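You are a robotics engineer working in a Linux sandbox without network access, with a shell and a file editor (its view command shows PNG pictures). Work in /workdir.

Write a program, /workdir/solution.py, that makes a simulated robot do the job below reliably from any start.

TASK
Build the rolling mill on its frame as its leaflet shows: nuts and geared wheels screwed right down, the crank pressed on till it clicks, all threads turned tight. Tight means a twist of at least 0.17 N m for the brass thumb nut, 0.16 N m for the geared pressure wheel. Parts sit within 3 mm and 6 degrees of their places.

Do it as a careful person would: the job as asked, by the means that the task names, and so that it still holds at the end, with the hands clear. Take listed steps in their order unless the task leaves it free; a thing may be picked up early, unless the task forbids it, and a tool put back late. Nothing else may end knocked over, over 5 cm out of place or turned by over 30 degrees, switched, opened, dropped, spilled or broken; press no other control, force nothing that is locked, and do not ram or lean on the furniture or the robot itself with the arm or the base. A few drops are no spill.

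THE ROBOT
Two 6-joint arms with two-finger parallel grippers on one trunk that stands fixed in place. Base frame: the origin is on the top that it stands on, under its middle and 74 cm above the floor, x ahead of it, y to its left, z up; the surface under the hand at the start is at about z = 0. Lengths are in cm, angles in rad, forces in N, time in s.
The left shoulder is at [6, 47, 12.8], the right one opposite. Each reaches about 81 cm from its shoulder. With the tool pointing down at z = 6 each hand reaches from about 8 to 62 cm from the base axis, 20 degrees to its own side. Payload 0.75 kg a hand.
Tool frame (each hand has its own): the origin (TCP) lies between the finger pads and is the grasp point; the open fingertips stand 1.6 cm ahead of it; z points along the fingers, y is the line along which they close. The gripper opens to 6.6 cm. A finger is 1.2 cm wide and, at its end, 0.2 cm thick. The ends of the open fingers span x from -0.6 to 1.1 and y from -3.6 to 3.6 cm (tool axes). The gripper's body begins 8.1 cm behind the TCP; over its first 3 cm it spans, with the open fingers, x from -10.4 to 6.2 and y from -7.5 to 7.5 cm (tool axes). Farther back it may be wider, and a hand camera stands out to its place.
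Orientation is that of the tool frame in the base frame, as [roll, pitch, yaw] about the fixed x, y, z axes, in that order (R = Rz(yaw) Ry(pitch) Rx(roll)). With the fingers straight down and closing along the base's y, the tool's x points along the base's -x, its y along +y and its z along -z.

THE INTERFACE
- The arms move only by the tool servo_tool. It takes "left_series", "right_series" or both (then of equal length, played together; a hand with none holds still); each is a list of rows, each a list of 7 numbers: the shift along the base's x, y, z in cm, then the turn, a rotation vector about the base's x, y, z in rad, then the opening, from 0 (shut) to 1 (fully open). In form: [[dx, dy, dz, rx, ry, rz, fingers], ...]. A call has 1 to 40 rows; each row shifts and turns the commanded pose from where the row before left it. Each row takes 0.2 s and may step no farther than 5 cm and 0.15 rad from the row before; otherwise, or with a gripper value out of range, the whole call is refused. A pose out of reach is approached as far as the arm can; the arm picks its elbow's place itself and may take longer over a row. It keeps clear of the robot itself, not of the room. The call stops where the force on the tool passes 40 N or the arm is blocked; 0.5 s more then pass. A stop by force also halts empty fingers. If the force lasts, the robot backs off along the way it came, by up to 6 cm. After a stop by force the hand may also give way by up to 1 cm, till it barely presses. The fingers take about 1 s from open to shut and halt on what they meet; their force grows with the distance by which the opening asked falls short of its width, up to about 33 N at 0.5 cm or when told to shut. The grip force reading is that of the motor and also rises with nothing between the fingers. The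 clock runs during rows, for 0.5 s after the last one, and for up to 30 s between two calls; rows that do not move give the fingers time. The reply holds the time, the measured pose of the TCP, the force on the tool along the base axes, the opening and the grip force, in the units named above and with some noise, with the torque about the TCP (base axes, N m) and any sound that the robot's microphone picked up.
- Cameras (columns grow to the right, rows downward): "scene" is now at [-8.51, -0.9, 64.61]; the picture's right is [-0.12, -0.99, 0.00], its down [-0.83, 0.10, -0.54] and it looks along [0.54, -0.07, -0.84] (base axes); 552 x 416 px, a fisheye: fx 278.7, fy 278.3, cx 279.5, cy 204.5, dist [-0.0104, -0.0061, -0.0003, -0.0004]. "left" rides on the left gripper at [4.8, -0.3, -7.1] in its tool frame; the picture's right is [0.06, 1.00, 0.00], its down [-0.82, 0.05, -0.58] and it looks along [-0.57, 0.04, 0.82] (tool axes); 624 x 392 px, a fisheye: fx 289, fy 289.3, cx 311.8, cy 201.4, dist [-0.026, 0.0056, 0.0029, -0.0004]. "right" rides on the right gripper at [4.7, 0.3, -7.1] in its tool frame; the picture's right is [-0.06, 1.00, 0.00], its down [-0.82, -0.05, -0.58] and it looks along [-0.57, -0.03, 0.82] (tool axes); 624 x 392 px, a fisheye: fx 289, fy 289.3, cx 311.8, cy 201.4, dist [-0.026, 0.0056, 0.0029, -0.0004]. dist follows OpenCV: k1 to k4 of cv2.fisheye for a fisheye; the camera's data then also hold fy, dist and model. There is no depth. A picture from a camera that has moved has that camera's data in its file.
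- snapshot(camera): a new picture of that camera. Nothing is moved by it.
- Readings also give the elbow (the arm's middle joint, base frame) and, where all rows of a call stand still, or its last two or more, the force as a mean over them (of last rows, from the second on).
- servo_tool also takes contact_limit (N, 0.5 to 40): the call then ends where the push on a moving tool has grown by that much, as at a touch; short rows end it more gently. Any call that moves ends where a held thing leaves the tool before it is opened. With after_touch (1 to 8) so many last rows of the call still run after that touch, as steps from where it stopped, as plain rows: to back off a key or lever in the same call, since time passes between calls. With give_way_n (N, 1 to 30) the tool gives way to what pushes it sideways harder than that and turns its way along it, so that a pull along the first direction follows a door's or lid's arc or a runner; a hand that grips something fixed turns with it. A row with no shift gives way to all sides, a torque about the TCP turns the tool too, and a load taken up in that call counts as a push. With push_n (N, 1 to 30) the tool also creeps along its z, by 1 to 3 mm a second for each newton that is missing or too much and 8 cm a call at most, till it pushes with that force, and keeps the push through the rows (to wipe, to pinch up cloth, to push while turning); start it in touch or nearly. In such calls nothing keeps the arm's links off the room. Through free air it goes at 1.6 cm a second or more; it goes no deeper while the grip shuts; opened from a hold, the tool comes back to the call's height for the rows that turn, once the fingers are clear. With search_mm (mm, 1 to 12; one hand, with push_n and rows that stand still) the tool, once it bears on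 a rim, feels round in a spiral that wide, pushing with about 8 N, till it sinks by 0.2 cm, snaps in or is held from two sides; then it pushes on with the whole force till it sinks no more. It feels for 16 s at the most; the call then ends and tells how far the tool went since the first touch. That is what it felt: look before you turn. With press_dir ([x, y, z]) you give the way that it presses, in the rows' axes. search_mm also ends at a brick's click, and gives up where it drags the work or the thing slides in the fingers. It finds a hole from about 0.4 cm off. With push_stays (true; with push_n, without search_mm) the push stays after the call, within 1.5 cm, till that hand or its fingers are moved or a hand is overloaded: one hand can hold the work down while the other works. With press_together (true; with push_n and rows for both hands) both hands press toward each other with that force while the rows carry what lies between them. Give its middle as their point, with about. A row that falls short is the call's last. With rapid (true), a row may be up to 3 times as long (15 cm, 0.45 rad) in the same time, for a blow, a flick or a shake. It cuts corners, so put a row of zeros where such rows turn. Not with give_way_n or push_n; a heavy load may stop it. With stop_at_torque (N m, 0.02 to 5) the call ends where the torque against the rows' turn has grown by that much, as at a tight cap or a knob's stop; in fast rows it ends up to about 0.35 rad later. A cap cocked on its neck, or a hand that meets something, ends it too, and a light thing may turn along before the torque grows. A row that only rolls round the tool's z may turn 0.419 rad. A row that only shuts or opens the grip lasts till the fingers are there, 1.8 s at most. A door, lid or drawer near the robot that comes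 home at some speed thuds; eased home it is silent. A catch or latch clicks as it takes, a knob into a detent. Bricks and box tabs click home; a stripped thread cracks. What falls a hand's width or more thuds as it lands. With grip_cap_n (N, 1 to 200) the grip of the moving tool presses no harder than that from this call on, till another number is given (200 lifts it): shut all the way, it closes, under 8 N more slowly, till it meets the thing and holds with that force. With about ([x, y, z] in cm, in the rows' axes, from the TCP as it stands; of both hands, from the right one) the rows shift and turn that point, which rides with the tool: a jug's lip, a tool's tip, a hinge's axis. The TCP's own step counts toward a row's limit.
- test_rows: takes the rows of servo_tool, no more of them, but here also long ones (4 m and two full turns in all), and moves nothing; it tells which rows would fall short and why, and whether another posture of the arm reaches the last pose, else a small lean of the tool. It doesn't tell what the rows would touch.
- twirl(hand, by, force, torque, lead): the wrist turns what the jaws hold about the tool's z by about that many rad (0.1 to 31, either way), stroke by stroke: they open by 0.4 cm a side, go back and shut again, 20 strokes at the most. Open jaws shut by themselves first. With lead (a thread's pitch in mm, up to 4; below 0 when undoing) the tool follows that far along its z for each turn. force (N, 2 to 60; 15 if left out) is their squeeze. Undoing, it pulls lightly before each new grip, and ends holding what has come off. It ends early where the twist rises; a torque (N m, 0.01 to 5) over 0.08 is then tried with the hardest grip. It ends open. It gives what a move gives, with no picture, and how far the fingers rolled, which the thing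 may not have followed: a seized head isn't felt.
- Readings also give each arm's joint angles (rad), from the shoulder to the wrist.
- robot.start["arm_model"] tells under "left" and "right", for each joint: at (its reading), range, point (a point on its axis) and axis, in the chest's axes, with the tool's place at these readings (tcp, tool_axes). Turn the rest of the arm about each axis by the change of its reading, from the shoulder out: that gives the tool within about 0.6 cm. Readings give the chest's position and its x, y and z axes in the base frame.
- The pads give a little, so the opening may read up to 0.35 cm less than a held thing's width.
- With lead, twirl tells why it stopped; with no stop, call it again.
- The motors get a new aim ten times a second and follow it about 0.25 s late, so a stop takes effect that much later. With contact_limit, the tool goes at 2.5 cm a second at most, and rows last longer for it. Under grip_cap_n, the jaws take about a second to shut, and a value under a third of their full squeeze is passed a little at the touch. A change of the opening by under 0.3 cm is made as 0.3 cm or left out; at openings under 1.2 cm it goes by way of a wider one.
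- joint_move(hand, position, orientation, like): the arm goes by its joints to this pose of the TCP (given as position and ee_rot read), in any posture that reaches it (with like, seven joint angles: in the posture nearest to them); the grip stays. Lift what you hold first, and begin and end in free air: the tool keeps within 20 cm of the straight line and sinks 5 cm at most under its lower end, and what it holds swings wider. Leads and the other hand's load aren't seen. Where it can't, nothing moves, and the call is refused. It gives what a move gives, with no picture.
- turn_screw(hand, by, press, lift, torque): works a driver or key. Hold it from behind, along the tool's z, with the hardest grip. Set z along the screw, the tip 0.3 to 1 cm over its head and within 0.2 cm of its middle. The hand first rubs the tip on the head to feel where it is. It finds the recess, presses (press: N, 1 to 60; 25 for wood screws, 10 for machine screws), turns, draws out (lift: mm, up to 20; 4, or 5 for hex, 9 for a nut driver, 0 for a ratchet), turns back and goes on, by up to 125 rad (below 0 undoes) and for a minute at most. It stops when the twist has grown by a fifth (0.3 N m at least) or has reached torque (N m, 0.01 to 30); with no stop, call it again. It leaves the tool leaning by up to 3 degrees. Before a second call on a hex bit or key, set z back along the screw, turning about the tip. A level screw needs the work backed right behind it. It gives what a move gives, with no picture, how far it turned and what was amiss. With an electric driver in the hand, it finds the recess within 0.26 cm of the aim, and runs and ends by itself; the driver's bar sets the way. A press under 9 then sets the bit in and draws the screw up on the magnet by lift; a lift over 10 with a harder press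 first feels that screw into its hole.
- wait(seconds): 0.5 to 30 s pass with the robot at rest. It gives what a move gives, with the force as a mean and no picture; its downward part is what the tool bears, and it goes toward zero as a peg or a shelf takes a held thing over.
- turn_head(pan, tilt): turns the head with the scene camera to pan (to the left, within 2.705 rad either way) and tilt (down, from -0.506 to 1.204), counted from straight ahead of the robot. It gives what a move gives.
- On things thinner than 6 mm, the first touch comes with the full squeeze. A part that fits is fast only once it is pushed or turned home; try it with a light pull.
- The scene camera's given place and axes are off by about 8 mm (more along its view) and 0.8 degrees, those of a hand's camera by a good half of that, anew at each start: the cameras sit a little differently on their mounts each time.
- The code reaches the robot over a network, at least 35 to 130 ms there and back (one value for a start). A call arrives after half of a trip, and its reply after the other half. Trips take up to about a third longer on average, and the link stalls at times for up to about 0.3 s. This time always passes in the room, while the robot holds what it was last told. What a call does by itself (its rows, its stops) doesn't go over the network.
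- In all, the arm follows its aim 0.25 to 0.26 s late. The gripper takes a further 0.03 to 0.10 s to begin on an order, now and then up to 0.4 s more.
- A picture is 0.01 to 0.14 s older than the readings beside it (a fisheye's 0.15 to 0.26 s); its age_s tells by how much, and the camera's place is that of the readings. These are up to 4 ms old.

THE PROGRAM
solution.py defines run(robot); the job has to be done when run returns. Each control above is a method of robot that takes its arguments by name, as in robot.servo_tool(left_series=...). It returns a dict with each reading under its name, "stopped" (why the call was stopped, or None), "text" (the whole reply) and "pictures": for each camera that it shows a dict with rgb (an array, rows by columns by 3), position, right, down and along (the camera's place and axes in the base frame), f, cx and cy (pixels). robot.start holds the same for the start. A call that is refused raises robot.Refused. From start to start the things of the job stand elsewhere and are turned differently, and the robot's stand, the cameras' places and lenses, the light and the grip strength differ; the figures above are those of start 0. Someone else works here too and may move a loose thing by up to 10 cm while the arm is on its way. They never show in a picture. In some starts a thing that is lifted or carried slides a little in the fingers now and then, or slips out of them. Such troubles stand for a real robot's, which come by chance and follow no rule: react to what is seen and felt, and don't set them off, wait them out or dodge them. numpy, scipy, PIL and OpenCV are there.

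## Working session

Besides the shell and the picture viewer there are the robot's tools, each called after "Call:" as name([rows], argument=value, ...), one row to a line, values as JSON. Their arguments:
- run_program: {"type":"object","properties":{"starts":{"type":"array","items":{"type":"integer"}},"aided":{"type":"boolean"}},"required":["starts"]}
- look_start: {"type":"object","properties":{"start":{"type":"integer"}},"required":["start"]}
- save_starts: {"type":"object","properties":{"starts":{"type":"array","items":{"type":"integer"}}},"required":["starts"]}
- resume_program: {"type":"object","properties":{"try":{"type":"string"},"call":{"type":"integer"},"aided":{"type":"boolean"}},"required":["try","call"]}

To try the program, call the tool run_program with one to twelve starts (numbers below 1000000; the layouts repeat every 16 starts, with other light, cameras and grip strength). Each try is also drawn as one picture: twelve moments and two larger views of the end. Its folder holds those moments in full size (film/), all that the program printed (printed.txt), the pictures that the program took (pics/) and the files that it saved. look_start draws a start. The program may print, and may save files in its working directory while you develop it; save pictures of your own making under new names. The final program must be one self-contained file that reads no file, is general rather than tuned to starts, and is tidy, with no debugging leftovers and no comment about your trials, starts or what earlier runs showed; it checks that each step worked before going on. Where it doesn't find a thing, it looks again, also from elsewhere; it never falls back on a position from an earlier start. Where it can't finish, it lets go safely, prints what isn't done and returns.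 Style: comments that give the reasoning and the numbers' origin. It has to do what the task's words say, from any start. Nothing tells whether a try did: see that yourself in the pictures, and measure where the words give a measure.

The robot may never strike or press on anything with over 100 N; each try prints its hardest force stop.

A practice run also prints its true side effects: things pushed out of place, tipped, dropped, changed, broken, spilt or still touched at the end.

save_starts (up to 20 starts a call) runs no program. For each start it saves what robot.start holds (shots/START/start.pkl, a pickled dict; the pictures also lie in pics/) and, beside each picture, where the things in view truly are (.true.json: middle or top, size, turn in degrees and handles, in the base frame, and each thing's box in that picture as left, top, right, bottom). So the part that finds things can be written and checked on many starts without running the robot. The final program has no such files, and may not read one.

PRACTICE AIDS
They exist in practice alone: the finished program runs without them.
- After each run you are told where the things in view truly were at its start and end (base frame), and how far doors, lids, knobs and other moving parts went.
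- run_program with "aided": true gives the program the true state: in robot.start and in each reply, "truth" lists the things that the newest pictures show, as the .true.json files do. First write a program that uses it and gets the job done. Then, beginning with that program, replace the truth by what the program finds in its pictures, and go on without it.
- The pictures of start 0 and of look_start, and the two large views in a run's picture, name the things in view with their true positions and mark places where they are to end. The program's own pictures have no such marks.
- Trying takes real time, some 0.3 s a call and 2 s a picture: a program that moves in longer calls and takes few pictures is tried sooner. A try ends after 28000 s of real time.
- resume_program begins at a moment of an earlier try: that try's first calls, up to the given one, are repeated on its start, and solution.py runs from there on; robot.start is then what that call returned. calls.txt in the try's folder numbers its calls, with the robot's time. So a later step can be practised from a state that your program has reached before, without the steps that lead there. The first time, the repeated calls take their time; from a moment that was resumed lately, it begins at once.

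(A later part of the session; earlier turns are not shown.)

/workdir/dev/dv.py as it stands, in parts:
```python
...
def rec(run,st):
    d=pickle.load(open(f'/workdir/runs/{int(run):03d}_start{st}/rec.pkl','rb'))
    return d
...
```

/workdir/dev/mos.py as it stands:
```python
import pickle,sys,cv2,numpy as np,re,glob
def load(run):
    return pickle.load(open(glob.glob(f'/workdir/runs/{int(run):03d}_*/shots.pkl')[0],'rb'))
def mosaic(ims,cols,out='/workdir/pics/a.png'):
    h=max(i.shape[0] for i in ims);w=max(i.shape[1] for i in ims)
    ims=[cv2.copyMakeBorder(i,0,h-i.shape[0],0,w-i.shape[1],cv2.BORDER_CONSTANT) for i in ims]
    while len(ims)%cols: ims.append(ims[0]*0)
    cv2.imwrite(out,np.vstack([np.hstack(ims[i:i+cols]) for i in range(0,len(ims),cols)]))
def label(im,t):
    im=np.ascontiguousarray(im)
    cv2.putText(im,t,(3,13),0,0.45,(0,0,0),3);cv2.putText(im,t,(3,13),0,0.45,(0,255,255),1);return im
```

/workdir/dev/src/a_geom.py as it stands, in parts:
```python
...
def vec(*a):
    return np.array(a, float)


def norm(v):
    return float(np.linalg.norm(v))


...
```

```bash
cd /workdir/dev && cat > t42.py <<'E'
from dv import *
# things that changed place with no hand near them
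for f in sorted(glob.glob('/workdir/runs/0*_start*/rec.pkl')):
    run=int(f.split('/')[3][:3])
    if run<int(sys.argv[1]) or 'resum' in f: continue
    C=pickle.load(open(f,'rb'))['calls'];last={};pos={}
    for i,(n,kw,r) in enumerate(C):
        for s in ('left','right'):
            if s+'_position' in r: pos[i,s]=vec(*r[s+'_position'])
        if r.get('stopped') and 'left the tool' in r['stopped']: print(f.split('/')[3],i,r['time_s'],r['stopped'],r['left_position'],r['right_position'])
        for t in r.get('truth',[]):
            k=t['name'];c=vec(*t['centre'])
            if k in last and norm(c-last[k][1])>1.5:
                j=last[k][0];near=min([norm(p-last[k][1]) for (m,s),p in pos.items() if m>=j-1]+[99])
                if near>8: print(f.split('/')[3],k,'calls',j,i,last[k][1],'->',c,'yaw',last[k][2],t['yaw'],'tilt',t['tilt'],'hand',round(near))
            last[k]=(i,c,t['yaw'])
E
python t42.py 9; ls /workdir/runs | tail -30 | tr '\n' ' '
```

```text
009_start0 bronze bearing saddle calls 0 0 [ 6.3 12.7  1.2] -> [56.  28.7  1.2] yaw -110.0 -128.0 tilt 0 hand 34
009_start0 white bearing spacer calls 0 0 [40.  34.7  1.8] -> [42.7 26.2  1.8] yaw 79.0 136.0 tilt 0 hand 38
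009_start0 black bearing shoe calls 0 0 [ 34.4 -15.    1.2] -> [35.  17.3  1.2] yaw 113.0 -120.0 tilt 0 hand 28
009_start0 brass thumb nut calls 0 0 [ 27.3 -13.1   0.7] -> [18.5 -6.8  0.7] yaw -122.0 69.0 tilt 0 hand 29
009_start0 geared pressure wheel calls 0 0 [42.8 -4.5  3. ] -> [ 55.1 -23.8   3. ] yaw -173.0 93.0 tilt 0 hand 32
009_start0 bronze bearing saddle calls 0 1 [56.  28.7  1.2] -> [ 6.3 12.7  1.2] yaw -128.0 -110.0 tilt 0 hand 44
009_start0 bronze bearing saddle calls 1 1 [ 6.3 12.7  1.2] -> [56.  28.7  1.2] yaw -110.0 -128.0 tilt 0 hand 34
009_start0 white bearing spacer calls 0 1 [42.7 26.2  1.8] -> [40.  34.7  1.8] yaw 136.0 79.0 tilt 0 hand 35
009_start0 white bearing spacer calls 1 1 [40.  34.7  1.8] -> [42.7 26.2  1.8] yaw 79.0 136.0 tilt 0 hand 34
009_start0 black bearing shoe calls 0 1 [35.  17.3  1.2] -> [ 34.4 -15.    1.2] yaw -120.0 113.0 tilt 0 hand 29
009_start0 black bearing shoe calls 1 1 [ 34.4 -15.    1.2] -> [35.  17.3  1.2] yaw 113.0 -120.0 tilt 0 hand 28
009_start0 brass thumb nut calls 0 1 [18.5 -6.8  0.7] -> [ 27.3 -13.1   0.7] yaw 69.0 -122.0 tilt 0 hand 33
009_start0 geared pressure wheel calls 0 1 [ 55.1 -23.8   3. ] -> [42.8 -4.5  3. ] yaw 93.0 -173.0 tilt 0 hand 36
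009_start0 brass thumb nut calls 1 1 [ 27.3 -13.1   0.7] -> [18.5 -6.8  0.7] yaw -122.0 69.0 tilt 0 hand 29
009_start0 geared pressure wheel calls 1 1 [42.8 -4.5  3. ] -> [ 55.1 -23.8   3. ] yaw -173.0 93.0 tilt 0 hand 32
009_start0 bronze bearing saddle calls 1 2 [56.  28.7  1.2] -> [ 6.3 12.7  1.2] yaw -128.0 -110.0 tilt 0 hand 44
009_start0 bronze bearing saddle calls 2 2 [ 6.3 12.7  1.2] -> [56.  28.7  1.2] yaw -110.0 -128.0 tilt 0 hand 45
009_start0 white bearing spacer calls 1 2 [42.7 26.2  1.8] -> [40.  34.7  1.8] yaw 136.0 79.0 tilt 0 hand 35
009_start0 white bearing spacer calls 2 2 [40.  34.7  1.8] -> [42.7 26.2  1.8] yaw 79.0 136.0 tilt 0 hand 34
009_start0 black bearing shoe calls 1 2 [35.  17.3  1.2] -> [ 34.4 -15.    1.2] yaw -120.0 113.0 tilt 0 hand 29
009_start0 black bearing shoe calls 2 2 [ 34.4 -15.    1.2] -> [35.  17.3  1.2] yaw 113.0 -120.0 tilt 0 hand 28
009_start0 brass thumb nut calls 1 2 [18.5 -6.8  0.7] -> [ 27.3 -13.1   0.7] yaw 69.0 -122.0 tilt 0 hand 33
009_start0 geared pressure wheel calls 1 2 [ 55.1 -23.8   3. ] -> [42.8 -4.5  3. ] yaw 93.0 -173.0 tilt 0 hand 36
009_start0 brass thumb nut calls 2 2 [ 27.3 -13.1   0.7] -> [18.5 -6.8  0.7] yaw -122.0 69.0 tilt 0 hand 29
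009_start0 geared pressure wheel calls 2 2 [42.8 -4.5  3. ] -> [ 55.1 -23.8   3. ] yaw -173.0 93.0 tilt 0 hand 32
009_start0 bronze bearing saddle calls 2 3 [56.  28.7  1.2] -> [ 6.3 12.7  1.2] yaw -128.0 -110.0 tilt 0 hand 45
009_start0 bronze bearing saddle calls 3 3 [ 6.3 12.7  1.2] -> [56.  28.7  1.2] yaw -110.0 -128.0 tilt 0 hand 45
009_start0 white bearing spacer calls 2 3 [42.7 26.2  1.8] -> [40.  34.7  1.8] yaw 136.0 79.0 tilt 0 hand 37
009_start0 white bearing spacer calls 3 3 [40.  34.7  1.8] -> [42.7 26.2  1.8] yaw 79.0 136.0 tilt 0 hand 34
009_start0 black bearing shoe calls 2 3 [35.  17.3  1.2] -> [ 34.4 -15.    1.2] yaw -120.0 113.0 tilt 0 hand 39
009_start0 black bearing shoe calls 3 3 [ 34.4 -15.    1.2] -> [35.  17.3  1.2] yaw 113.0 -120.0 tilt 0 hand 32
009_start0 brass thumb nut calls 2 3 [18.5 -6.8  0.7] -> [ 27.3 -13.1   0.7] yaw 69.0 -122.0 tilt 0 hand 33
009_start0 geared pressure wheel calls 2 3 [ 55.1 -23.8   3. ] -> [42.8 -4.5  3. ] yaw 93.0 -173.0 tilt 0 hand 36
009_start0 brass thumb nut calls 3 3 [ 27.3 -13.1   0.7] -> [18.5 -6.8  0.7] yaw -122.0 69.0 tilt 0 hand 33
009_start0 geared pressure wheel calls 3 3 [42.8 -4.5  3. ] -> [ 55.1 -23.8   3. ] yaw -173.0 93.0 tilt 0 hand 39
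009_start0 bronze bearing saddle calls 3 4 [56.  28.7  1.2] -> [ 6.3 12.7  1.2] yaw -128.0 -110.0 tilt 0 hand 45
009_start0 bronze bearing saddle calls 4 4 [ 6.3 12.7  1.2] -> [56.  28.7  1.2] yaw -110.0 -128.0 tilt 0 hand 44
009_start0 white bearing spacer calls 3 4 [42.7 26.2  1.8] -> [40.  34.7  1.8] yaw 136.0 79.0 tilt 0 hand 37
009_start0 white bearing spacer calls 4 4 [40.  34.7  1.8] -> [42.7 26.2  1.8] yaw 79.0 136.0 tilt 0 hand 34
009_start0 black bearing shoe calls 3 4 [35.  17.3  1.2] -> [ 34.4 -15.    1.2] yaw -120.0 113.0 tilt 0 hand 39
009_start0 black bearing shoe calls 4 4 [ 34.4 -15.    1.2] -> [35.  17.3  1.2] yaw 113.0 -120.0 tilt 0 hand 28
009_start0 brass thumb nut calls 3 4 [18.5 -6.8  0.7] -> [ 27.3 -13.1   0.7] yaw 69.0 -122.0 tilt 0 hand 29
009_start0 geared pressure wheel calls 3 4 [ 55.1 -23.8   3. ] -> [42.8 -4.5  3. ] yaw 93.0 -173.0 tilt 0 hand 36
009_start0 brass thumb nut calls 4 4 [ 27.3 -13.1   0.7] -> [18.5 -6.8  0.7] yaw -122.0 69.0 tilt 0 hand 27
009_start0 geared pressure wheel calls 4 4 [42.8 -4.5  3. ] -> [ 55.1 -23.8   3. ] yaw -173.0 93.0 tilt 0 hand 33
009_start0 bronze bearing saddle calls 4 5 [56.  28.7  1.2] -> [ 6.3 12.7  1.2] yaw -128.0 -110.0 tilt 0 hand 45
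009_start0 bronze bearing saddle calls 5 5 [ 6.3 12.7  1.2] -> [56.  28.7  1.2] yaw -110.0 -128.0 tilt 0 hand 44
009_start0 white bearing spacer calls 4 5 [42.7 26.2  1.8] -> [40.  34.7  1.8] yaw 136.0 79.0 tilt 0 hand 37
009_start0 white bearing spacer calls 5 5 [40.  34.7  1.8] -> [42.7 26.2  1.8] yaw 79.0 136.0 tilt 0 hand 34
009_start0 black bearing shoe calls 4 5 [35.  17.3  1.2] -> [ 34.4 -15.    1.2] yaw -120.0 113.0 tilt 0 hand 39
009_start0 black bearing shoe calls 5 5 [ 34.4 -15.    1.2] -> [35.  17.3  1.2] yaw 113.0 -120.0 tilt 0 hand 28
009_start0 brass thumb nut calls 4 5 [18.5 -6.8  0.7] -> [ 27.3 -13.1   0.7] yaw 69.0 -122.0 tilt 0 hand 29
009_start0 geared pressure wheel calls 4 5 [ 55.1 -23.8   3. ] -> [42.8 -4.5  3. ] yaw 93.0 -173.0 tilt 0 hand 40
009_start0 brass thumb nut calls 5 5 [ 27.3 -13.1   0.7] -> [18.5 -6.8  0.7] yaw -122.0 69.0 tilt 0 hand 27
009_start0 geared pressure wheel calls 5 5 [42.8 -4.5  3. ] -> [ 55.1 -23.8   3. ] yaw -173.0 93.0 tilt 0 hand 33
009_start0 bronze bearing saddle calls 5 6 [56.  28.7  1.2] -> [ 6.3 12.7  1.2] yaw -128.0 -110.0 tilt 0 hand 45
009_start0 bronze bearing saddle calls 6 6 [ 6.3 12.7  1.2] -> [56.  28.7  1.2] yaw -110.0 -128.0 tilt 0 hand 41
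009_start0 white bearing spacer calls 5 6 [42.7 26.2  1.8] -> [40.  34.7  1.8] yaw 136.0 79.0 tilt 0 hand 37
009_start0 white bearing spacer calls 6 6 [40.  34.7  1.8] -> [42.7 26.2  1.8] yaw 79.0 136.0 tilt 0 hand 34
009_start0 black bearing shoe calls 5 6 [35.  17.3  1.2] -> [ 34.4 -15.    1.2] yaw -120.0 113.0 tilt 0 hand 32
009_start0 black bearing shoe calls 6 6 [ 34.4 -15.    1.2] -> [35.  17.3  1.2] yaw 113.0 -120.0 tilt 0 hand 24
009_start0 brass thumb nut calls 5 6 [18.5 -6.8  0.7] -> [ 27.3 -13.1   0.7] yaw 69.0 -122.0 tilt 0 hand 28
009_start0 geared pressure wheel calls 5 6 [ 55.1 -23.8   3. ] -> [42.8 -4.5  3. ] yaw 93.0 -173.0 tilt 0 hand 34
009_start0 brass thumb nut calls 6 6 [ 27.3 -13.1   0.7] -> [18.5 -6.8  0.7] yaw -122.0 69.0 tilt 0 hand 25
009_start0 geared pressure wheel calls 6 6 [42.8 -4.5  3. ] -> [ 55.1 -23.8   3. ] yaw -173.0 93.0 tilt 0 hand 22
009_start0 bronze bearing saddle calls 6 7 [56.  28.7  1.2] -> [ 6.3 12.7  1.2] yaw -128.0 -110.0 tilt 0 hand 45
009_start0 bronze bearing saddle calls 7 7 [ 6.3 12.7  1.2] -> [56.  28.7  1.2] yaw -110.0 -128.0 tilt 0 hand 41
009_start0 white bearing spacer calls 6 7 [42.7 26.2  1.8] -> [40.  34.7  1.8] yaw 136.0 79.0 tilt 0 hand 37
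009_start0 white bearing spacer calls 7 7 [40.  34.7  1.8] -> [42.7 26.2  1.8] yaw 79.0 136.0 tilt 0 hand 34
009_start0 black bearing shoe calls 6 7 [35.  17.3  1.2] -> [ 34.4 -15.    1.2] yaw -120.0 113.0 tilt 0 hand 32
009_start0 black bearing shoe calls 7 7 [ 34.4 -15.    1.2] -> [35.  17.3  1.2] yaw 113.0 -120.0 tilt 0 hand 24
009_start0 brass thumb nut calls 6 7 [18.5 -6.8  0.7] -> [ 27.3 -13.1   0.7] yaw 69.0 -122.0 tilt 0 hand 28
009_start0 geared pressure wheel calls 6 7 [ 55.1 -23.8   3. ] -> [42.8 -4.5  3. ] yaw 93.0 -173.0 tilt 0 hand 34
009_start0 brass thumb nut calls 7 7 [ 27.3 -13.1   0.7] -> [18.5 -6.8  0.7] yaw -122.0 69.0 tilt 0 hand 25
009_start0 geared pressure wheel calls 7 7 [42.8 -4.5  3. ] -> [ 55.1 -23.8   3. ] yaw -173.0 93.0 tilt 0 hand 22
009_start0 bronze bearing saddle calls 7 8 [56.  28.7  1.2] -> [ 6.3 12.7  1.2] yaw -128.0 -110.0 tilt 0 hand 45
009_start0 bronze bearing saddle calls 8 8 [ 6.3 12.7  1.2] -> [56.  28.7  1.2] yaw -110.0 -128.0 tilt 0 hand 36
009_start0 white bearing spacer calls 7 8 [42.7 26.2  1.8] -> [40.  34.7  1.8] yaw 136.0 79.0 tilt 0 hand 37
009_start0 white bearing spacer calls 8 8 [40.  34.7  1.8] -> [42.7 26.2  1.8] yaw 79.0 136.0 tilt 0 hand 34
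009_start0 black bearing shoe calls 7 8 [35.  17.3  1.2] -> [ 34.4 -15.    1.2] yaw -120.0 113.0 tilt 0 hand 32
009_start0 black bearing shoe calls 8 8 [ 34.4 -15.    1.2] -> [35.  17.3  1.2] yaw 113.0 -120.0 tilt 0 hand 26
009_start0 brass thumb nut calls 7 8 [18.5 -6.8  0.7] -> [ 27.3 -13.1   0.7] yaw 69.0 -122.0 tilt 0 hand 24
009_start0 geared pressure wheel calls 7 8 [ 55.1 -23.8   3. ] -> [42.8 -4.5  3. ] yaw 93.0 -173.0 tilt 0 hand 34
009_start0 brass thumb nut calls 8 8 [ 27.3 -13.1   0.7] -> [18.5 -6.8  0.7] yaw -122.0 69.0 tilt 0 hand 24
009_start0 geared pressure wheel calls 8 8 [42.8 -4.5  3. ] -> [ 55.1 -23.8   3. ] yaw -173.0 93.0 tilt 0 hand 28
009_start0 bronze bearing saddle calls 8 9 [56.  28.7  1.2] -> [ 6.3 12.7  1.2] yaw -128.0 -110.0 tilt 0 hand 45
009_start0 bronze bearing saddle calls 9 9 [ 6.3 12.7  1.2] -> [56.  28.7  1.2] yaw -110.0 -128.0 tilt 0 hand 36
009_start0 white bearing spacer calls 8 9 [42.7 26.2  1.8] -> [40.  34.7  1.8] yaw 136.0 79.0 tilt 0 hand 37
009_start0 white bearing spacer calls 9 9 [40.  34.7  1.8] -> [42.7 26.2  1.8] yaw 79.0 136.0 tilt 0 hand 34
009_start0 black bearing shoe calls 8 9 [35.  17.3  1.2] -> [ 34.4 -15.    1.2] yaw -120.0 113.0 tilt 0 hand 37
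009_start0 black bearing shoe calls 9 9 [ 34.4 -15.    1.2] -> [35.  17.3  1.2] yaw 113.0 -120.0 tilt 0 hand 26
009_start0 brass thumb nut calls 8 9 [18.5 -6.8  0.7] -> [ 27.3 -13.1   0.7] yaw 69.0 -122.0 tilt 0 hand 24
009_start0 geared pressure wheel calls 8 9 [ 55.1 -23.8   3. ] -> [42.8 -4.5  3. ] yaw 93.0 -173.0 tilt 0 hand 40
009_start0 brass thumb nut calls 9 9 [ 27.3 -13.1   0.7] -> [18.5 -6.8  0.7] yaw -122.0 69.0 tilt 0 hand 24
009_start0 geared pressure wheel calls 9 9 [42.8 -4.5  3. ] -> [ 55.1 -23.8   3. ] yaw -173.0 93.0 tilt 0 hand 28
009_start0 bronze bearing saddle calls 9 10 [56.  28.7  1.2] -> [ 6.3 12.7  1.2] yaw -128.0 -110.0 tilt 0 hand 45
009_start0 bronze bearing saddle calls 10 10 [ 6.3 12.7  1.2] -> [56.  28.7  1.2] yaw -110.0 -128.0 tilt 0 hand 39
009_start0 white bearing spacer calls 9 10 [42.7 26.2  1.8] -> [40.  34.7  1.8] yaw 136.0 79.0 tilt 0 hand 37
009_start0 white bearing spacer calls 10 10 [40.  34.7  1.8] -> [42.7 26.2  1.8] yaw 79.0 136.0 tilt 0 hand 34
009_start0 black bearing shoe calls 9 10 [35.  17.3  1.2] -> [ 34.4 -15.    1.2] yaw -120.0 113.0 tilt 0 hand 37
009_start0 black bearing shoe calls 10 10 [ 34.4 -15.    1.2] -> [35.  17.3  1.2] yaw 113.0 -120.0 tilt 0 hand 27
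009_start0 brass thumb nut calls 9 10 [18.5 -6.8  0.7] -> [ 27.3 -13.1   0.7] yaw 69.0 -122.0 tilt 0 hand 24
009_start0 geared pressure wheel calls 9 10 [ 55.1 -23.8   3. ] -> [42.8 -4.5  3. ] yaw 93.0 -173.0 tilt 0 hand 40
009_start0 brass thumb nut calls 10 10 [ 27.3 -13.1   0.7] -> [18.5 -6.8  0.7] yaw -122.0 69.0 tilt 0 hand 26
009_start0 geared pressure wheel calls 10 10 [42.8 -4.5  3. ] -> [ 55.1 -23.8   3. ] yaw -173.0 93.0 tilt 0 hand 30
009_start0 bronze bearing saddle calls 10 11 [56.  28.7  1.2] -> [ 6.3 12.7  1.2] yaw -128.0 -110.0 tilt 0 hand 45
009_start0 bronze bearing saddle calls 11 11 [ 6.3 12.7  1.2] -> [56.  28.7  1.2] yaw -110.0 -128.0 tilt 0 hand 39
009_start0 white bearing spacer calls 10 11 [42.7 26.2  1.8] -> [40.  34.7  1.8] yaw 136.0 79.0 tilt 0 hand 37
009_start0 white bearing spacer calls 11 11 [40.  34.7  1.8] -> [42.7 26.2  1.8] yaw 79.0 136.0 tilt 0 hand 34
009_start0 black bearing shoe calls 10 11 [35.  17.3  1.2] -> [ 34.4 -15.    1.2] yaw -120.0 113.0 tilt 0 hand 39
009_start0 black bearing shoe calls 11 11 [ 34.4 -15.    1.2] -> [35.  17.3  1.2] yaw 113.0 -120.0 tilt 0 hand 27
009_start0 brass thumb nut calls 10 11 [18.5 -6.8  0.7] -> [ 27.3 -13.1   0.7] yaw 69.0 -122.0 tilt 0 hand 26
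009_start0 geared pressure wheel calls 10 11 [ 55.1 -23.8   3. ] -> [42.8 -4.5  3. ] yaw 93.0 -173.0 tilt 0 hand 41
009_start0 brass thumb nut calls 11 11 [ 27.3 -13.1   0.7] -> [18.5 -6.8  0.7] yaw -122.0 69.0 tilt 0 hand 26
009_start0 geared pressure wheel calls 11 11 [42.8 -4.5  3. ] -> [ 55.1 -23.8   3. ] yaw -173.0 93.0 tilt 0 hand 30
009_start0 bronze bearing saddle calls 11 12 [56.  28.7  1.2] -> [ 6.3 12.7  1.2] yaw -128.0 -110.0 tilt 0 hand 45
009_start0 bronze bearing saddle calls 12 12 [ 6.3 12.7  1.2] -> [56.  28.7  1.2] yaw -110.0 -128.0 tilt 0 hand 45
009_start0 white bearing spacer calls 11 12 [42.7 26.2  1.8] -> [40.  34.7  1.8] yaw 136.0 79.0 tilt 0 hand 37
009_start0 white bearing spacer calls 12 12 [40.  34.7  1.8] -> [42.7 26.2  1.8] yaw 79.0 136.0 tilt 0 hand 34
009_start0 black bearing shoe calls 11 12 [35.  17.3  1.2] -> [ 34.4 -15.    1.2] yaw -120.0 113.0 tilt 0 hand 39
009_start0 black bearing shoe calls 12 12 [ 34.4 -15.    1.2] -> [35.  17.3  1.2] yaw 113.0 -120.0 tilt 0 hand 30
009_start0 brass thumb nut calls 11 12 [18.5 -6.8  0.7] -> [ 27.3 -13.1   0.7] yaw 69.0 -122.0 tilt 0 hand 26
009_start0 geared pressure wheel calls 11 12 [ 55.1 -23.8   3. ] -> [42.8 -4.5  3. ] yaw 93.0 -173.0 tilt 0 hand 27
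009_start0 brass thumb nut calls 12 12 [ 27.3 -13.1   0.7] -> [18.5 -6.8  0.7] yaw -122.0 69.0 tilt 0 hand 34
009_start0 geared pressure wheel calls 12 12 [42.8 -4.5  3. ] -> [ 55.1 -23.8   3. ] yaw -173.0 93.0 tilt 0 hand 33
009_start0 bronze bearing saddle calls 12 13 [56.  28.7  1.2] -> [ 6.3 12.7  1.2] yaw -128.0 -110.0 tilt 0 hand 45
009_start0 bronze bearing saddle calls 13 13 [ 6.3 12.7  1.2] -> [56.  28.7  1.2] yaw -110.0 -128.0 tilt 0 hand 45
009_start0 white bearing spacer calls 12 13 [42.7 26.2  1.8] -> [40.  34.7  1.8] yaw 136.0 79.0 tilt 0 hand 37
009_start0 white bearing spacer calls 13 13 [40.  34.7  1.8] -> [42.7 26.2  1.8] yaw 79.0 136.0 tilt 0 hand 34
009_start0 black bearing shoe calls 12 13 [35.  17.3  1.2] -> [ 34.4 -15.    1.2] yaw -120.0 113.0 tilt 0 hand 39
009_start0 black bearing shoe calls 13 13 [ 34.4 -15.    1.2] -> [35.  17.3  1.2] yaw 113.0 -120.0 tilt 0 hand 30
009_start0 brass thumb nut calls 12 13 [18.5 -6.8  0.7] -> [ 27.3 -13.1   0.7] yaw 69.0 -122.0 tilt 0 hand 42
009_start0 geared pressure wheel calls 12 13 [ 55.1 -23.8   3. ] -> [42.8 -4.5  3. ] yaw 93.0 -173.0 tilt 0 hand 27
009_start0 brass thumb nut calls 13 13 [ 27.3 -13.1   0.7] -> [18.5 -6.8  0.7] yaw -122.0 69.0 tilt 0 hand 34
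009_start0 geared pressure wheel calls 13 13 [42.8 -4.5  3. ] -> [ 55.1 -23.8   3. ] yaw -173.0 93.0 tilt 0 hand 33
< truncated lines 136-32475 >
...> [ 34.4 -15.    1.2] yaw -120.0 113.0 tilt 0 hand 24
017_start16 black bearing shoe calls 159 159 [ 34.4 -15.    1.2] -> [35.  17.3  1.2] yaw 113.0 -120.0 tilt 0 hand 37
017_start16 brass thumb nut calls 158 159 [18.5 -6.8  0.7] -> [ 27.3 -13.1   0.7] yaw 69.0 -122.0 tilt 0 hand 40
017_start16 geared pressure wheel calls 158 159 [ 55.1 -23.8   3. ] -> [42.8 -4.5  3. ] yaw 93.0 -173.0 tilt 0 hand 42
017_start16 brass thumb nut calls 159 159 [ 27.3 -13.1   0.7] -> [18.5 -6.8  0.7] yaw -122.0 69.0 tilt 0 hand 39
017_start16 geared pressure wheel calls 159 159 [42.8 -4.5  3. ] -> [ 55.1 -23.8   3. ] yaw -173.0 93.0 tilt 0 hand 26
017_start16 bronze bearing saddle calls 159 160 [56.  28.7  1.2] -> [ 6.3 12.7  1.2] yaw -128.0 -110.0 tilt 0 hand 27
017_start16 bronze bearing saddle calls 160 160 [ 6.3 12.7  1.2] -> [56.  28.7  1.2] yaw -110.0 -128.0 tilt 0 hand 45
017_start16 white bearing spacer calls 159 160 [42.7 26.2  1.8] -> [40.  34.7  1.8] yaw 136.0 79.0 tilt 0 hand 24
017_start16 white bearing spacer calls 160 160 [40.  34.7  1.8] -> [42.7 26.2  1.8] yaw 79.0 136.0 tilt 0 hand 30
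017_start16 black bearing shoe calls 159 160 [35.  17.3  1.2] -> [ 34.4 -15.    1.2] yaw -120.0 113.0 tilt 0 hand 24
017_start16 black bearing shoe calls 160 160 [ 34.4 -15.    1.2] -> [35.  17.3  1.2] yaw 113.0 -120.0 tilt 0 hand 37
017_start16 brass thumb nut calls 159 160 [18.5 -6.8  0.7] -> [ 27.3 -13.1   0.7] yaw 69.0 -122.0 tilt 0 hand 40
017_start16 geared pressure wheel calls 159 160 [ 55.1 -23.8   3. ] -> [42.8 -4.5  3. ] yaw 93.0 -173.0 tilt 0 hand 42
017_start16 brass thumb nut calls 160 160 [ 27.3 -13.1   0.7] -> [18.5 -6.8  0.7] yaw -122.0 69.0 tilt 0 hand 39
017_start16 geared pressure wheel calls 160 160 [42.8 -4.5  3. ] -> [ 55.1 -23.8   3. ] yaw -173.0 93.0 tilt 0 hand 26
017_start16 bronze bearing saddle calls 160 161 [56.  28.7  1.2] -> [ 6.3 12.7  1.2] yaw -128.0 -110.0 tilt 0 hand 27
017_start16 bronze bearing saddle calls 161 161 [ 6.3 12.7  1.2] -> [56.  28.7  1.2] yaw -110.0 -128.0 tilt 0 hand 45
017_start16 white bearing spacer calls 160 161 [42.7 26.2  1.8] -> [40.  34.7  1.8] yaw 136.0 79.0 tilt 0 hand 24
017_start16 white bearing spacer calls 161 161 [40.  34.7  1.8] -> [42.7 26.2  1.8] yaw 79.0 136.0 tilt 0 hand 30
017_start16 black bearing shoe calls 160 161 [35.  17.3  1.2] -> [ 34.4 -15.    1.2] yaw -120.0 113.0 tilt 0 hand 24
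017_start16 black bearing shoe calls 161 161 [ 34.4 -15.    1.2] -> [35.  17.3  1.2] yaw 113.0 -120.0 tilt 0 hand 37
017_start16 brass thumb nut calls 160 161 [18.5 -6.8  0.7] -> [ 27.3 -13.1   0.7] yaw 69.0 -122.0 tilt 0 hand 40
017_start16 geared pressure wheel calls 160 161 [ 55.1 -23.8   3. ] -> [42.8 -4.5  3. ] yaw 93.0 -173.0 tilt 0 hand 42
017_start16 brass thumb nut calls 161 161 [ 27.3 -13.1   0.7] -> [18.5 -6.8  0.7] yaw -122.0 69.0 tilt 0 hand 39
017_start16 geared pressure wheel calls 161 161 [42.8 -4.5  3. ] -> [ 55.1 -23.8   3. ] yaw -173.0 93.0 tilt 0 hand 26
017_start16 bronze bearing saddle calls 161 162 [56.  28.7  1.2] -> [ 6.3 12.7  1.2] yaw -128.0 -110.0 tilt 0 hand 27
017_start16 bronze bearing saddle calls 162 162 [ 6.3 12.7  1.2] -> [56.  28.7  1.2] yaw -110.0 -128.0 tilt 0 hand 45
017_start16 white bearing spacer calls 161 162 [42.7 26.2  1.8] -> [40.  34.7  1.8] yaw 136.0 79.0 tilt 0 hand 24
017_start16 white bearing spacer calls 162 162 [40.  34.7  1.8] -> [42.7 26.2  1.8] yaw 79.0 136.0 tilt 0 hand 30
017_start16 black bearing shoe calls 161 162 [35.  17.3  1.2] -> [ 34.4 -15.    1.2] yaw -120.0 113.0 tilt 0 hand 24
017_start16 black bearing shoe calls 162 162 [ 34.4 -15.    1.2] -> [35.  17.3  1.2] yaw 113.0 -120.0 tilt 0 hand 37
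017_start16 brass thumb nut calls 161 162 [18.5 -6.8  0.7] -> [ 27.3 -13.1   0.7] yaw 69.0 -122.0 tilt 0 hand 40
017_start16 geared pressure wheel calls 161 162 [ 55.1 -23.8   3. ] -> [42.8 -4.5  3. ] yaw 93.0 -173.0 tilt 0 hand 42
017_start16 brass thumb nut calls 162 162 [ 27.3 -13.1   0.7] -> [18.5 -6.8  0.7] yaw -122.0 69.0 tilt 0 hand 39
017_start16 geared pressure wheel calls 162 162 [42.8 -4.5  3. ] -> [ 55.1 -23.8   3. ] yaw -173.0 93.0 tilt 0 hand 26
017_start16 bronze bearing saddle calls 162 163 [56.  28.7  1.2] -> [ 6.3 12.7  1.2] yaw -128.0 -110.0 tilt 0 hand 27
017_start16 bronze bearing saddle calls 163 163 [ 6.3 12.7  1.2] -> [56.  28.7  1.2] yaw -110.0 -128.0 tilt 0 hand 45
017_start16 white bearing spacer calls 162 163 [42.7 26.2  1.8] -> [40.  34.7  1.8] yaw 136.0 79.0 tilt 0 hand 24
017_start16 white bearing spacer calls 163 163 [40.  34.7  1.8] -> [42.7 26.2  1.8] yaw 79.0 136.0 tilt 0 hand 30
017_start16 black bearing shoe calls 162 163 [35.  17.3  1.2] -> [ 34.4 -15.    1.2] yaw -120.0 113.0 tilt 0 hand 24
017_start16 black bearing shoe calls 163 163 [ 34.4 -15.    1.2] -> [35.  17.3  1.2] yaw 113.0 -120.0 tilt 0 hand 37
017_start16 brass thumb nut calls 162 163 [18.5 -6.8  0.7] -> [ 27.3 -13.1   0.7] yaw 69.0 -122.0 tilt 0 hand 40
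017_start16 geared pressure wheel calls 162 163 [ 55.1 -23.8   3. ] -> [42.8 -4.5  3. ] yaw 93.0 -173.0 tilt 0 hand 42
017_start16 brass thumb nut calls 163 163 [ 27.3 -13.1   0.7] -> [18.5 -6.8  0.7] yaw -122.0 69.0 tilt 0 hand 39
017_start16 geared pressure wheel calls 163 163 [42.8 -4.5  3. ] -> [ 55.1 -23.8   3. ] yaw -173.0 93.0 tilt 0 hand 26
017_start16 bronze bearing saddle calls 163 164 [56.  28.7  1.2] -> [ 6.3 12.7  1.2] yaw -128.0 -110.0 tilt 0 hand 27
017_start16 bronze bearing saddle calls 164 164 [ 6.3 12.7  1.2] -> [56.  28.7  1.2] yaw -110.0 -128.0 tilt 0 hand 45
017_start16 white bearing spacer calls 163 164 [42.7 26.2  1.8] -> [40.  34.7  1.8] yaw 136.0 79.0 tilt 0 hand 24
017_start16 white bearing spacer calls 164 164 [40.  34.7  1.8] -> [42.7 26.2  1.8] yaw 79.0 136.0 tilt 0 hand 30
017_start16 black bearing shoe calls 163 164 [35.  17.3  1.2] -> [ 34.4 -15.    1.2] yaw -120.0 113.0 tilt 0 hand 24
017_start16 black bearing shoe calls 164 164 [ 34.4 -15.    1.2] -> [35.  17.3  1.2] yaw 113.0 -120.0 tilt 0 hand 37
017_start16 brass thumb nut calls 163 164 [18.5 -6.8  0.7] -> [ 27.3 -13.1   0.7] yaw 69.0 -122.0 tilt 0 hand 40
017_start16 geared pressure wheel calls 163 164 [ 55.1 -23.8   3. ] -> [42.8 -4.5  3. ] yaw 93.0 -173.0 tilt 0 hand 42
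017_start16 brass thumb nut calls 164 164 [ 27.3 -13.1   0.7] -> [18.5 -6.8  0.7] yaw -122.0 69.0 tilt 0 hand 39
017_start16 geared pressure wheel calls 164 164 [42.8 -4.5  3. ] -> [ 55.1 -23.8   3. ] yaw -173.0 93.0 tilt 0 hand 26
017_start16 bronze bearing saddle calls 164 165 [56.  28.7  1.2] -> [ 6.3 12.7  1.2] yaw -128.0 -110.0 tilt 0 hand 27
017_start16 bronze bearing saddle calls 165 165 [ 6.3 12.7  1.2] -> [56.  28.7  1.2] yaw -110.0 -128.0 tilt 0 hand 45
017_start16 white bearing spacer calls 164 165 [42.7 26.2  1.8] -> [40.  34.7  1.8] yaw 136.0 79.0 tilt 0 hand 24
017_start16 white bearing spacer calls 165 165 [40.  34.7  1.8] -> [42.7 26.2  1.8] yaw 79.0 136.0 tilt 0 hand 30
017_start16 black bearing shoe calls 164 165 [35.  17.3  1.2] -> [ 34.4 -15.    1.2] yaw -120.0 113.0 tilt 0 hand 24
017_start16 black bearing shoe calls 165 165 [ 34.4 -15.    1.2] -> [35.  17.3  1.2] yaw 113.0 -120.0 tilt 0 hand 37
017_start16 brass thumb nut calls 164 165 [18.5 -6.8  0.7] -> [ 27.3 -13.1   0.7] yaw 69.0 -122.0 tilt 0 hand 40
017_start16 geared pressure wheel calls 164 165 [ 55.1 -23.8   3. ] -> [42.8 -4.5  3. ] yaw 93.0 -173.0 tilt 0 hand 43
017_start16 brass thumb nut calls 165 165 [ 27.3 -13.1   0.7] -> [18.5 -6.8  0.7] yaw -122.0 69.0 tilt 0 hand 39
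017_start16 geared pressure wheel calls 165 165 [42.8 -4.5  3. ] -> [ 55.1 -23.8   3. ] yaw -173.0 93.0 tilt 0 hand 26
017_start16 bronze bearing saddle calls 165 166 [56.  28.7  1.2] -> [ 6.3 12.7  1.2] yaw -128.0 -110.0 tilt 0 hand 27
017_start16 bronze bearing saddle calls 166 166 [ 6.3 12.7  1.2] -> [56.  28.7  1.2] yaw -110.0 -128.0 tilt 0 hand 45
017_start16 white bearing spacer calls 165 166 [42.7 26.2  1.8] -> [40.  34.7  1.8] yaw 136.0 79.0 tilt 0 hand 24
017_start16 white bearing spacer calls 166 166 [40.  34.7  1.8] -> [42.7 26.2  1.8] yaw 79.0 136.0 tilt 0 hand 30
017_start16 black bearing shoe calls 165 166 [35.  17.3  1.2] -> [ 34.4 -15.    1.2] yaw -120.0 113.0 tilt 0 hand 24
017_start16 black bearing shoe calls 166 166 [ 34.4 -15.    1.2] -> [35.  17.3  1.2] yaw 113.0 -120.0 tilt 0 hand 37
017_start16 brass thumb nut calls 165 166 [18.5 -6.8  0.7] -> [ 27.3 -13.1   0.7] yaw 69.0 -122.0 tilt 0 hand 40
017_start16 geared pressure wheel calls 165 166 [ 55.1 -23.8   3. ] -> [42.8 -4.5  3. ] yaw 93.0 -173.0 tilt 0 hand 43
017_start16 brass thumb nut calls 166 166 [ 27.3 -13.1   0.7] -> [18.5 -6.8  0.7] yaw -122.0 69.0 tilt 0 hand 39
017_start16 geared pressure wheel calls 166 166 [42.8 -4.5  3. ] -> [ 55.1 -23.8   3. ] yaw -173.0 93.0 tilt 0 hand 26
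017_start16 bronze bearing saddle calls 166 167 [56.  28.7  1.2] -> [ 6.3 12.7  1.2] yaw -128.0 -110.0 tilt 0 hand 27
017_start16 bronze bearing saddle calls 167 167 [ 6.3 12.7  1.2] -> [56.  28.7  1.2] yaw -110.0 -128.0 tilt 0 hand 45
017_start16 white bearing spacer calls 166 167 [42.7 26.2  1.8] -> [40.  34.7  1.8] yaw 136.0 79.0 tilt 0 hand 24
017_start16 white bearing spacer calls 167 167 [40.  34.7  1.8] -> [42.7 26.2  1.8] yaw 79.0 136.0 tilt 0 hand 30
017_start16 black bearing shoe calls 166 167 [35.  17.3  1.2] -> [ 34.4 -15.    1.2] yaw -120.0 113.0 tilt 0 hand 24
017_start16 black bearing shoe calls 167 167 [ 34.4 -15.    1.2] -> [35.  17.3  1.2] yaw 113.0 -120.0 tilt 0 hand 37
017_start16 brass thumb nut calls 166 167 [18.5 -6.8  0.7] -> [ 27.3 -13.1   0.7] yaw 69.0 -122.0 tilt 0 hand 40
017_start16 geared pressure wheel calls 166 167 [ 55.1 -23.8   3. ] -> [42.8 -4.5  3. ] yaw 93.0 -173.0 tilt 0 hand 43
017_start16 brass thumb nut calls 167 167 [ 27.3 -13.1   0.7] -> [18.5 -6.8  0.7] yaw -122.0 69.0 tilt 0 hand 39
017_start16 geared pressure wheel calls 167 167 [42.8 -4.5  3. ] -> [ 55.1 -23.8   3. ] yaw -173.0 93.0 tilt 0 hand 26
017_start16 bronze bearing saddle calls 167 168 [56.  28.7  1.2] -> [ 6.3 12.7  1.2] yaw -128.0 -110.0 tilt 0 hand 27
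017_start16 bronze bearing saddle calls 168 168 [ 6.3 12.7  1.2] -> [56.  28.7  1.2] yaw -110.0 -128.0 tilt 0 hand 45
017_start16 white bearing spacer calls 167 168 [42.7 26.2  1.8] -> [40.  34.7  1.8] yaw 136.0 79.0 tilt 0 hand 24
017_start16 white bearing spacer calls 168 168 [40.  34.7  1.8] -> [42.7 26.2  1.8] yaw 79.0 136.0 tilt 0 hand 30
017_start16 black bearing shoe calls 167 168 [35.  17.3  1.2] -> [ 34.4 -15.    1.2] yaw -120.0 113.0 tilt 0 hand 24
017_start16 black bearing shoe calls 168 168 [ 34.4 -15.    1.2] -> [35.  17.3  1.2] yaw 113.0 -120.0 tilt 0 hand 37
017_start16 brass thumb nut calls 167 168 [18.5 -6.8  0.7] -> [ 27.3 -13.1   0.7] yaw 69.0 -122.0 tilt 0 hand 40
017_start16 geared pressure wheel calls 167 168 [ 55.1 -23.8   3. ] -> [42.8 -4.5  3. ] yaw 93.0 -173.0 tilt 0 hand 43
017_start16 brass thumb nut calls 168 168 [ 27.3 -13.1   0.7] -> [18.5 -6.8  0.7] yaw -122.0 69.0 tilt 0 hand 39
017_start16 geared pressure wheel calls 168 168 [42.8 -4.5  3. ] -> [ 55.1 -23.8   3. ] yaw -173.0 93.0 tilt 0 hand 26
017_start16 bronze bearing saddle calls 168 169 [56.  28.7  1.2] -> [ 6.3 12.7  1.2] yaw -128.0 -110.0 tilt 0 hand 27
017_start16 bronze bearing saddle calls 169 169 [ 6.3 12.7  1.2] -> [56.  28.7  1.2] yaw -110.0 -128.0 tilt 0 hand 45
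017_start16 white bearing spacer calls 168 169 [42.7 26.2  1.8] -> [40.  34.7  1.8] yaw 136.0 79.0 tilt 0 hand 24
017_start16 white bearing spacer calls 169 169 [40.  34.7  1.8] -> [42.7 26.2  1.8] yaw 79.0 136.0 tilt 0 hand 30
017_start16 black bearing shoe calls 168 169 [35.  17.3  1.2] -> [ 34.4 -15.    1.2] yaw -120.0 113.0 tilt 0 hand 24
017_start16 black bearing shoe calls 169 169 [ 34.4 -15.    1.2] -> [35.  17.3  1.2] yaw 113.0 -120.0 tilt 0 hand 37
017_start16 brass thumb nut calls 168 169 [18.5 -6.8  0.7] -> [ 27.3 -13.1   0.7] yaw 69.0 -122.0 tilt 0 hand 40
017_start16 geared pressure wheel calls 168 169 [ 55.1 -23.8   3. ] -> [42.8 -4.5  3. ] yaw 93.0 -173.0 tilt 0 hand 43
017_start16 brass thumb nut calls 169 169 [ 27.3 -13.1   0.7] -> [18.5 -6.8  0.7] yaw -122.0 69.0 tilt 0 hand 39
017_start16 geared pressure wheel calls 169 169 [42.8 -4.5  3. ] -> [ 55.1 -23.8   3. ] yaw -173.0 93.0 tilt 0 hand 26
017_start16 bronze bearing saddle calls 169 170 [56.  28.7  1.2] -> [ 6.3 12.7  1.2] yaw -128.0 -110.0 tilt 0 hand 27
017_start16 bronze bearing saddle calls 170 170 [ 6.3 12.7  1.2] -> [56.  28.7  1.2] yaw -110.0 -128.0 tilt 0 hand 45
017_start16 white bearing spacer calls 169 170 [42.7 26.2  1.8] -> [40.  34.7  1.8] yaw 136.0 79.0 tilt 0 hand 24
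017_start16 white bearing spacer calls 170 170 [40.  34.7  1.8] -> [42.7 26.2  1.8] yaw 79.0 136.0 tilt 0 hand 30
017_start16 black bearing shoe calls 169 170 [35.  17.3  1.2] -> [ 34.4 -15.    1.2] yaw -120.0 113.0 tilt 0 hand 24
017_start16 black bearing shoe calls 170 170 [ 34.4 -15.    1.2] -> [35.  17.3  1.2] yaw 113.0 -120.0 tilt 0 hand 37
017_start16 brass thumb nut calls 169 170 [18.5 -6.8  0.7] -> [ 27.3 -13.1   0.7] yaw 69.0 -122.0 tilt 0 hand 40
017_start16 geared pressure wheel calls 169 170 [ 55.1 -23.8   3. ] -> [42.8 -4.5  3. ] yaw 93.0 -173.0 tilt 0 hand 43
017_start16 brass thumb nut calls 170 170 [ 27.3 -13.1   0.7] -> [18.5 -6.8  0.7] yaw -122.0 69.0 tilt 0 hand 39
017_start16 geared pressure wheel calls 170 170 [42.8 -4.5  3. ] -> [ 55.1 -23.8   3. ] yaw -173.0 93.0 tilt 0 hand 26
017_start16 bronze bearing saddle calls 170 171 [56.  28.7  1.2] -> [ 6.3 12.7  1.2] yaw -128.0 -110.0 tilt 0 hand 27
017_start16 bronze bearing saddle calls 171 171 [ 6.3 12.7  1.2] -> [56.  28.7  1.2] yaw -110.0 -128.0 tilt 0 hand 45
017_start16 white bearing spacer calls 170 171 [42.7 26.2  1.8] -> [40.  34.7  1.8] yaw 136.0 79.0 tilt 0 hand 24
017_start16 white bearing spacer calls 171 171 [40.  34.7  1.8] -> [42.7 26.2  1.8] yaw 79.0 136.0 tilt 0 hand 30
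017_start16 black bearing shoe calls 170 171 [35.  17.3  1.2] -> [ 34.4 -15.    1.2] yaw -120.0 113.0 tilt 0 hand 24
017_start16 black bearing shoe calls 171 171 [ 34.4 -15.    1.2] -> [35.  17.3  1.2] yaw 113.0 -120.0 tilt 0 hand 37
017_start16 brass thumb nut calls 170 171 [18.5 -6.8  0.7] -> [ 27.3 -13.1   0.7] yaw 69.0 -122.0 tilt 0 hand 40
017_start16 geared pressure wheel calls 170 171 [ 55.1 -23.8   3. ] -> [42.8 -4.5  3. ] yaw 93.0 -173.0 tilt 0 hand 43
017_start16 brass thumb nut calls 171 171 [ 27.3 -13.1   0.7] -> [18.5 -6.8  0.7] yaw -122.0 69.0 tilt 0 hand 39
017_start16 geared pressure wheel calls 171 171 [42.8 -4.5  3. ] -> [ 55.1 -23.8   3. ] yaw -173.0 93.0 tilt 0 hand 26
007_start3 007_start4 008_start1 008_start2 008_start5 009_start0 009_start1 009_start2 009_start3 009_start4 009_start5 009_start6 009_start7 010_start0 010_start2 011_start2 012_start0 012_start3 012_start4 013_start0 014_start0 015_start0 015_start1 015_start14 015_start4 015_start7 015_start8 016_start16 016_start17 017_start16 
```

```bash
cd /workdir/dev && cat > t42.py <<'E'
from dv import *
# things that turn up at a new place with no hand near them
for f in sorted(glob.glob('/workdir/runs/0*_start*/rec.pkl')):
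    run=int(f.split('/')[3][:3])
    if run<int(sys.argv[1]): continue
    C=pickle.load(open(f,'rb'))['calls'];seenat={};pos=[]
    for i,(n,kw,r) in enumerate(C):
        if 'left_position' in r: pos.append([r['left_position'],r['right_position']])
        if r.get('stopped') and 'left the tool' in r['stopped']: print(f.split('/')[3],i,r['time_s'],'SLIP',r['left_position'],r['right_position'])
        for t in r.get('truth',[]):
            k=t['name'];c=vec(*t['centre']);old=seenat.setdefault(k,[])
            if i>30 and old and min(norm(c-o) for o in old)>1.5 and np.linalg.norm(np.array(pos[-3:]).reshape(-1,3)-c,axis=1).min()>8 and c[2]<7:
                print(f.split('/')[3],k,'call',i,min(old,key=lambda o:norm(c-o)),'->',c,'tilt',t['tilt'])
            old.append(c)
E
python t42.py 9 | head -30
```

```text
011_start2 brass thumb nut call 182 [35.5 -1.4 17.9] -> [42.8  2.6  0.7] tilt 0
011_start2 geared pressure wheel call 216 [32.   7.1 19.4] -> [35.4 22.3  1.7] tilt 64
012_start0 328 523.4 SLIP [26.07, 38.38, 32.87] [36.6, -1.88, 17.82]
015_start14 166 285.7 SLIP [39.64, 33.57, 21.88] [25.79, -38.19, 33.14]
015_start14 black bearing shoe call 166 [43.2 43.   1.2] -> [40.6 34.7  1.6] tilt 0
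015_start14 191 325.5 SLIP [9.0, 13.19, 9.74] [25.79, -38.19, 33.14]
015_start14 black bearing shoe call 191 [ 3.4 32.6  1.2] -> [ 8.6 22.9  1.2] tilt 90
```

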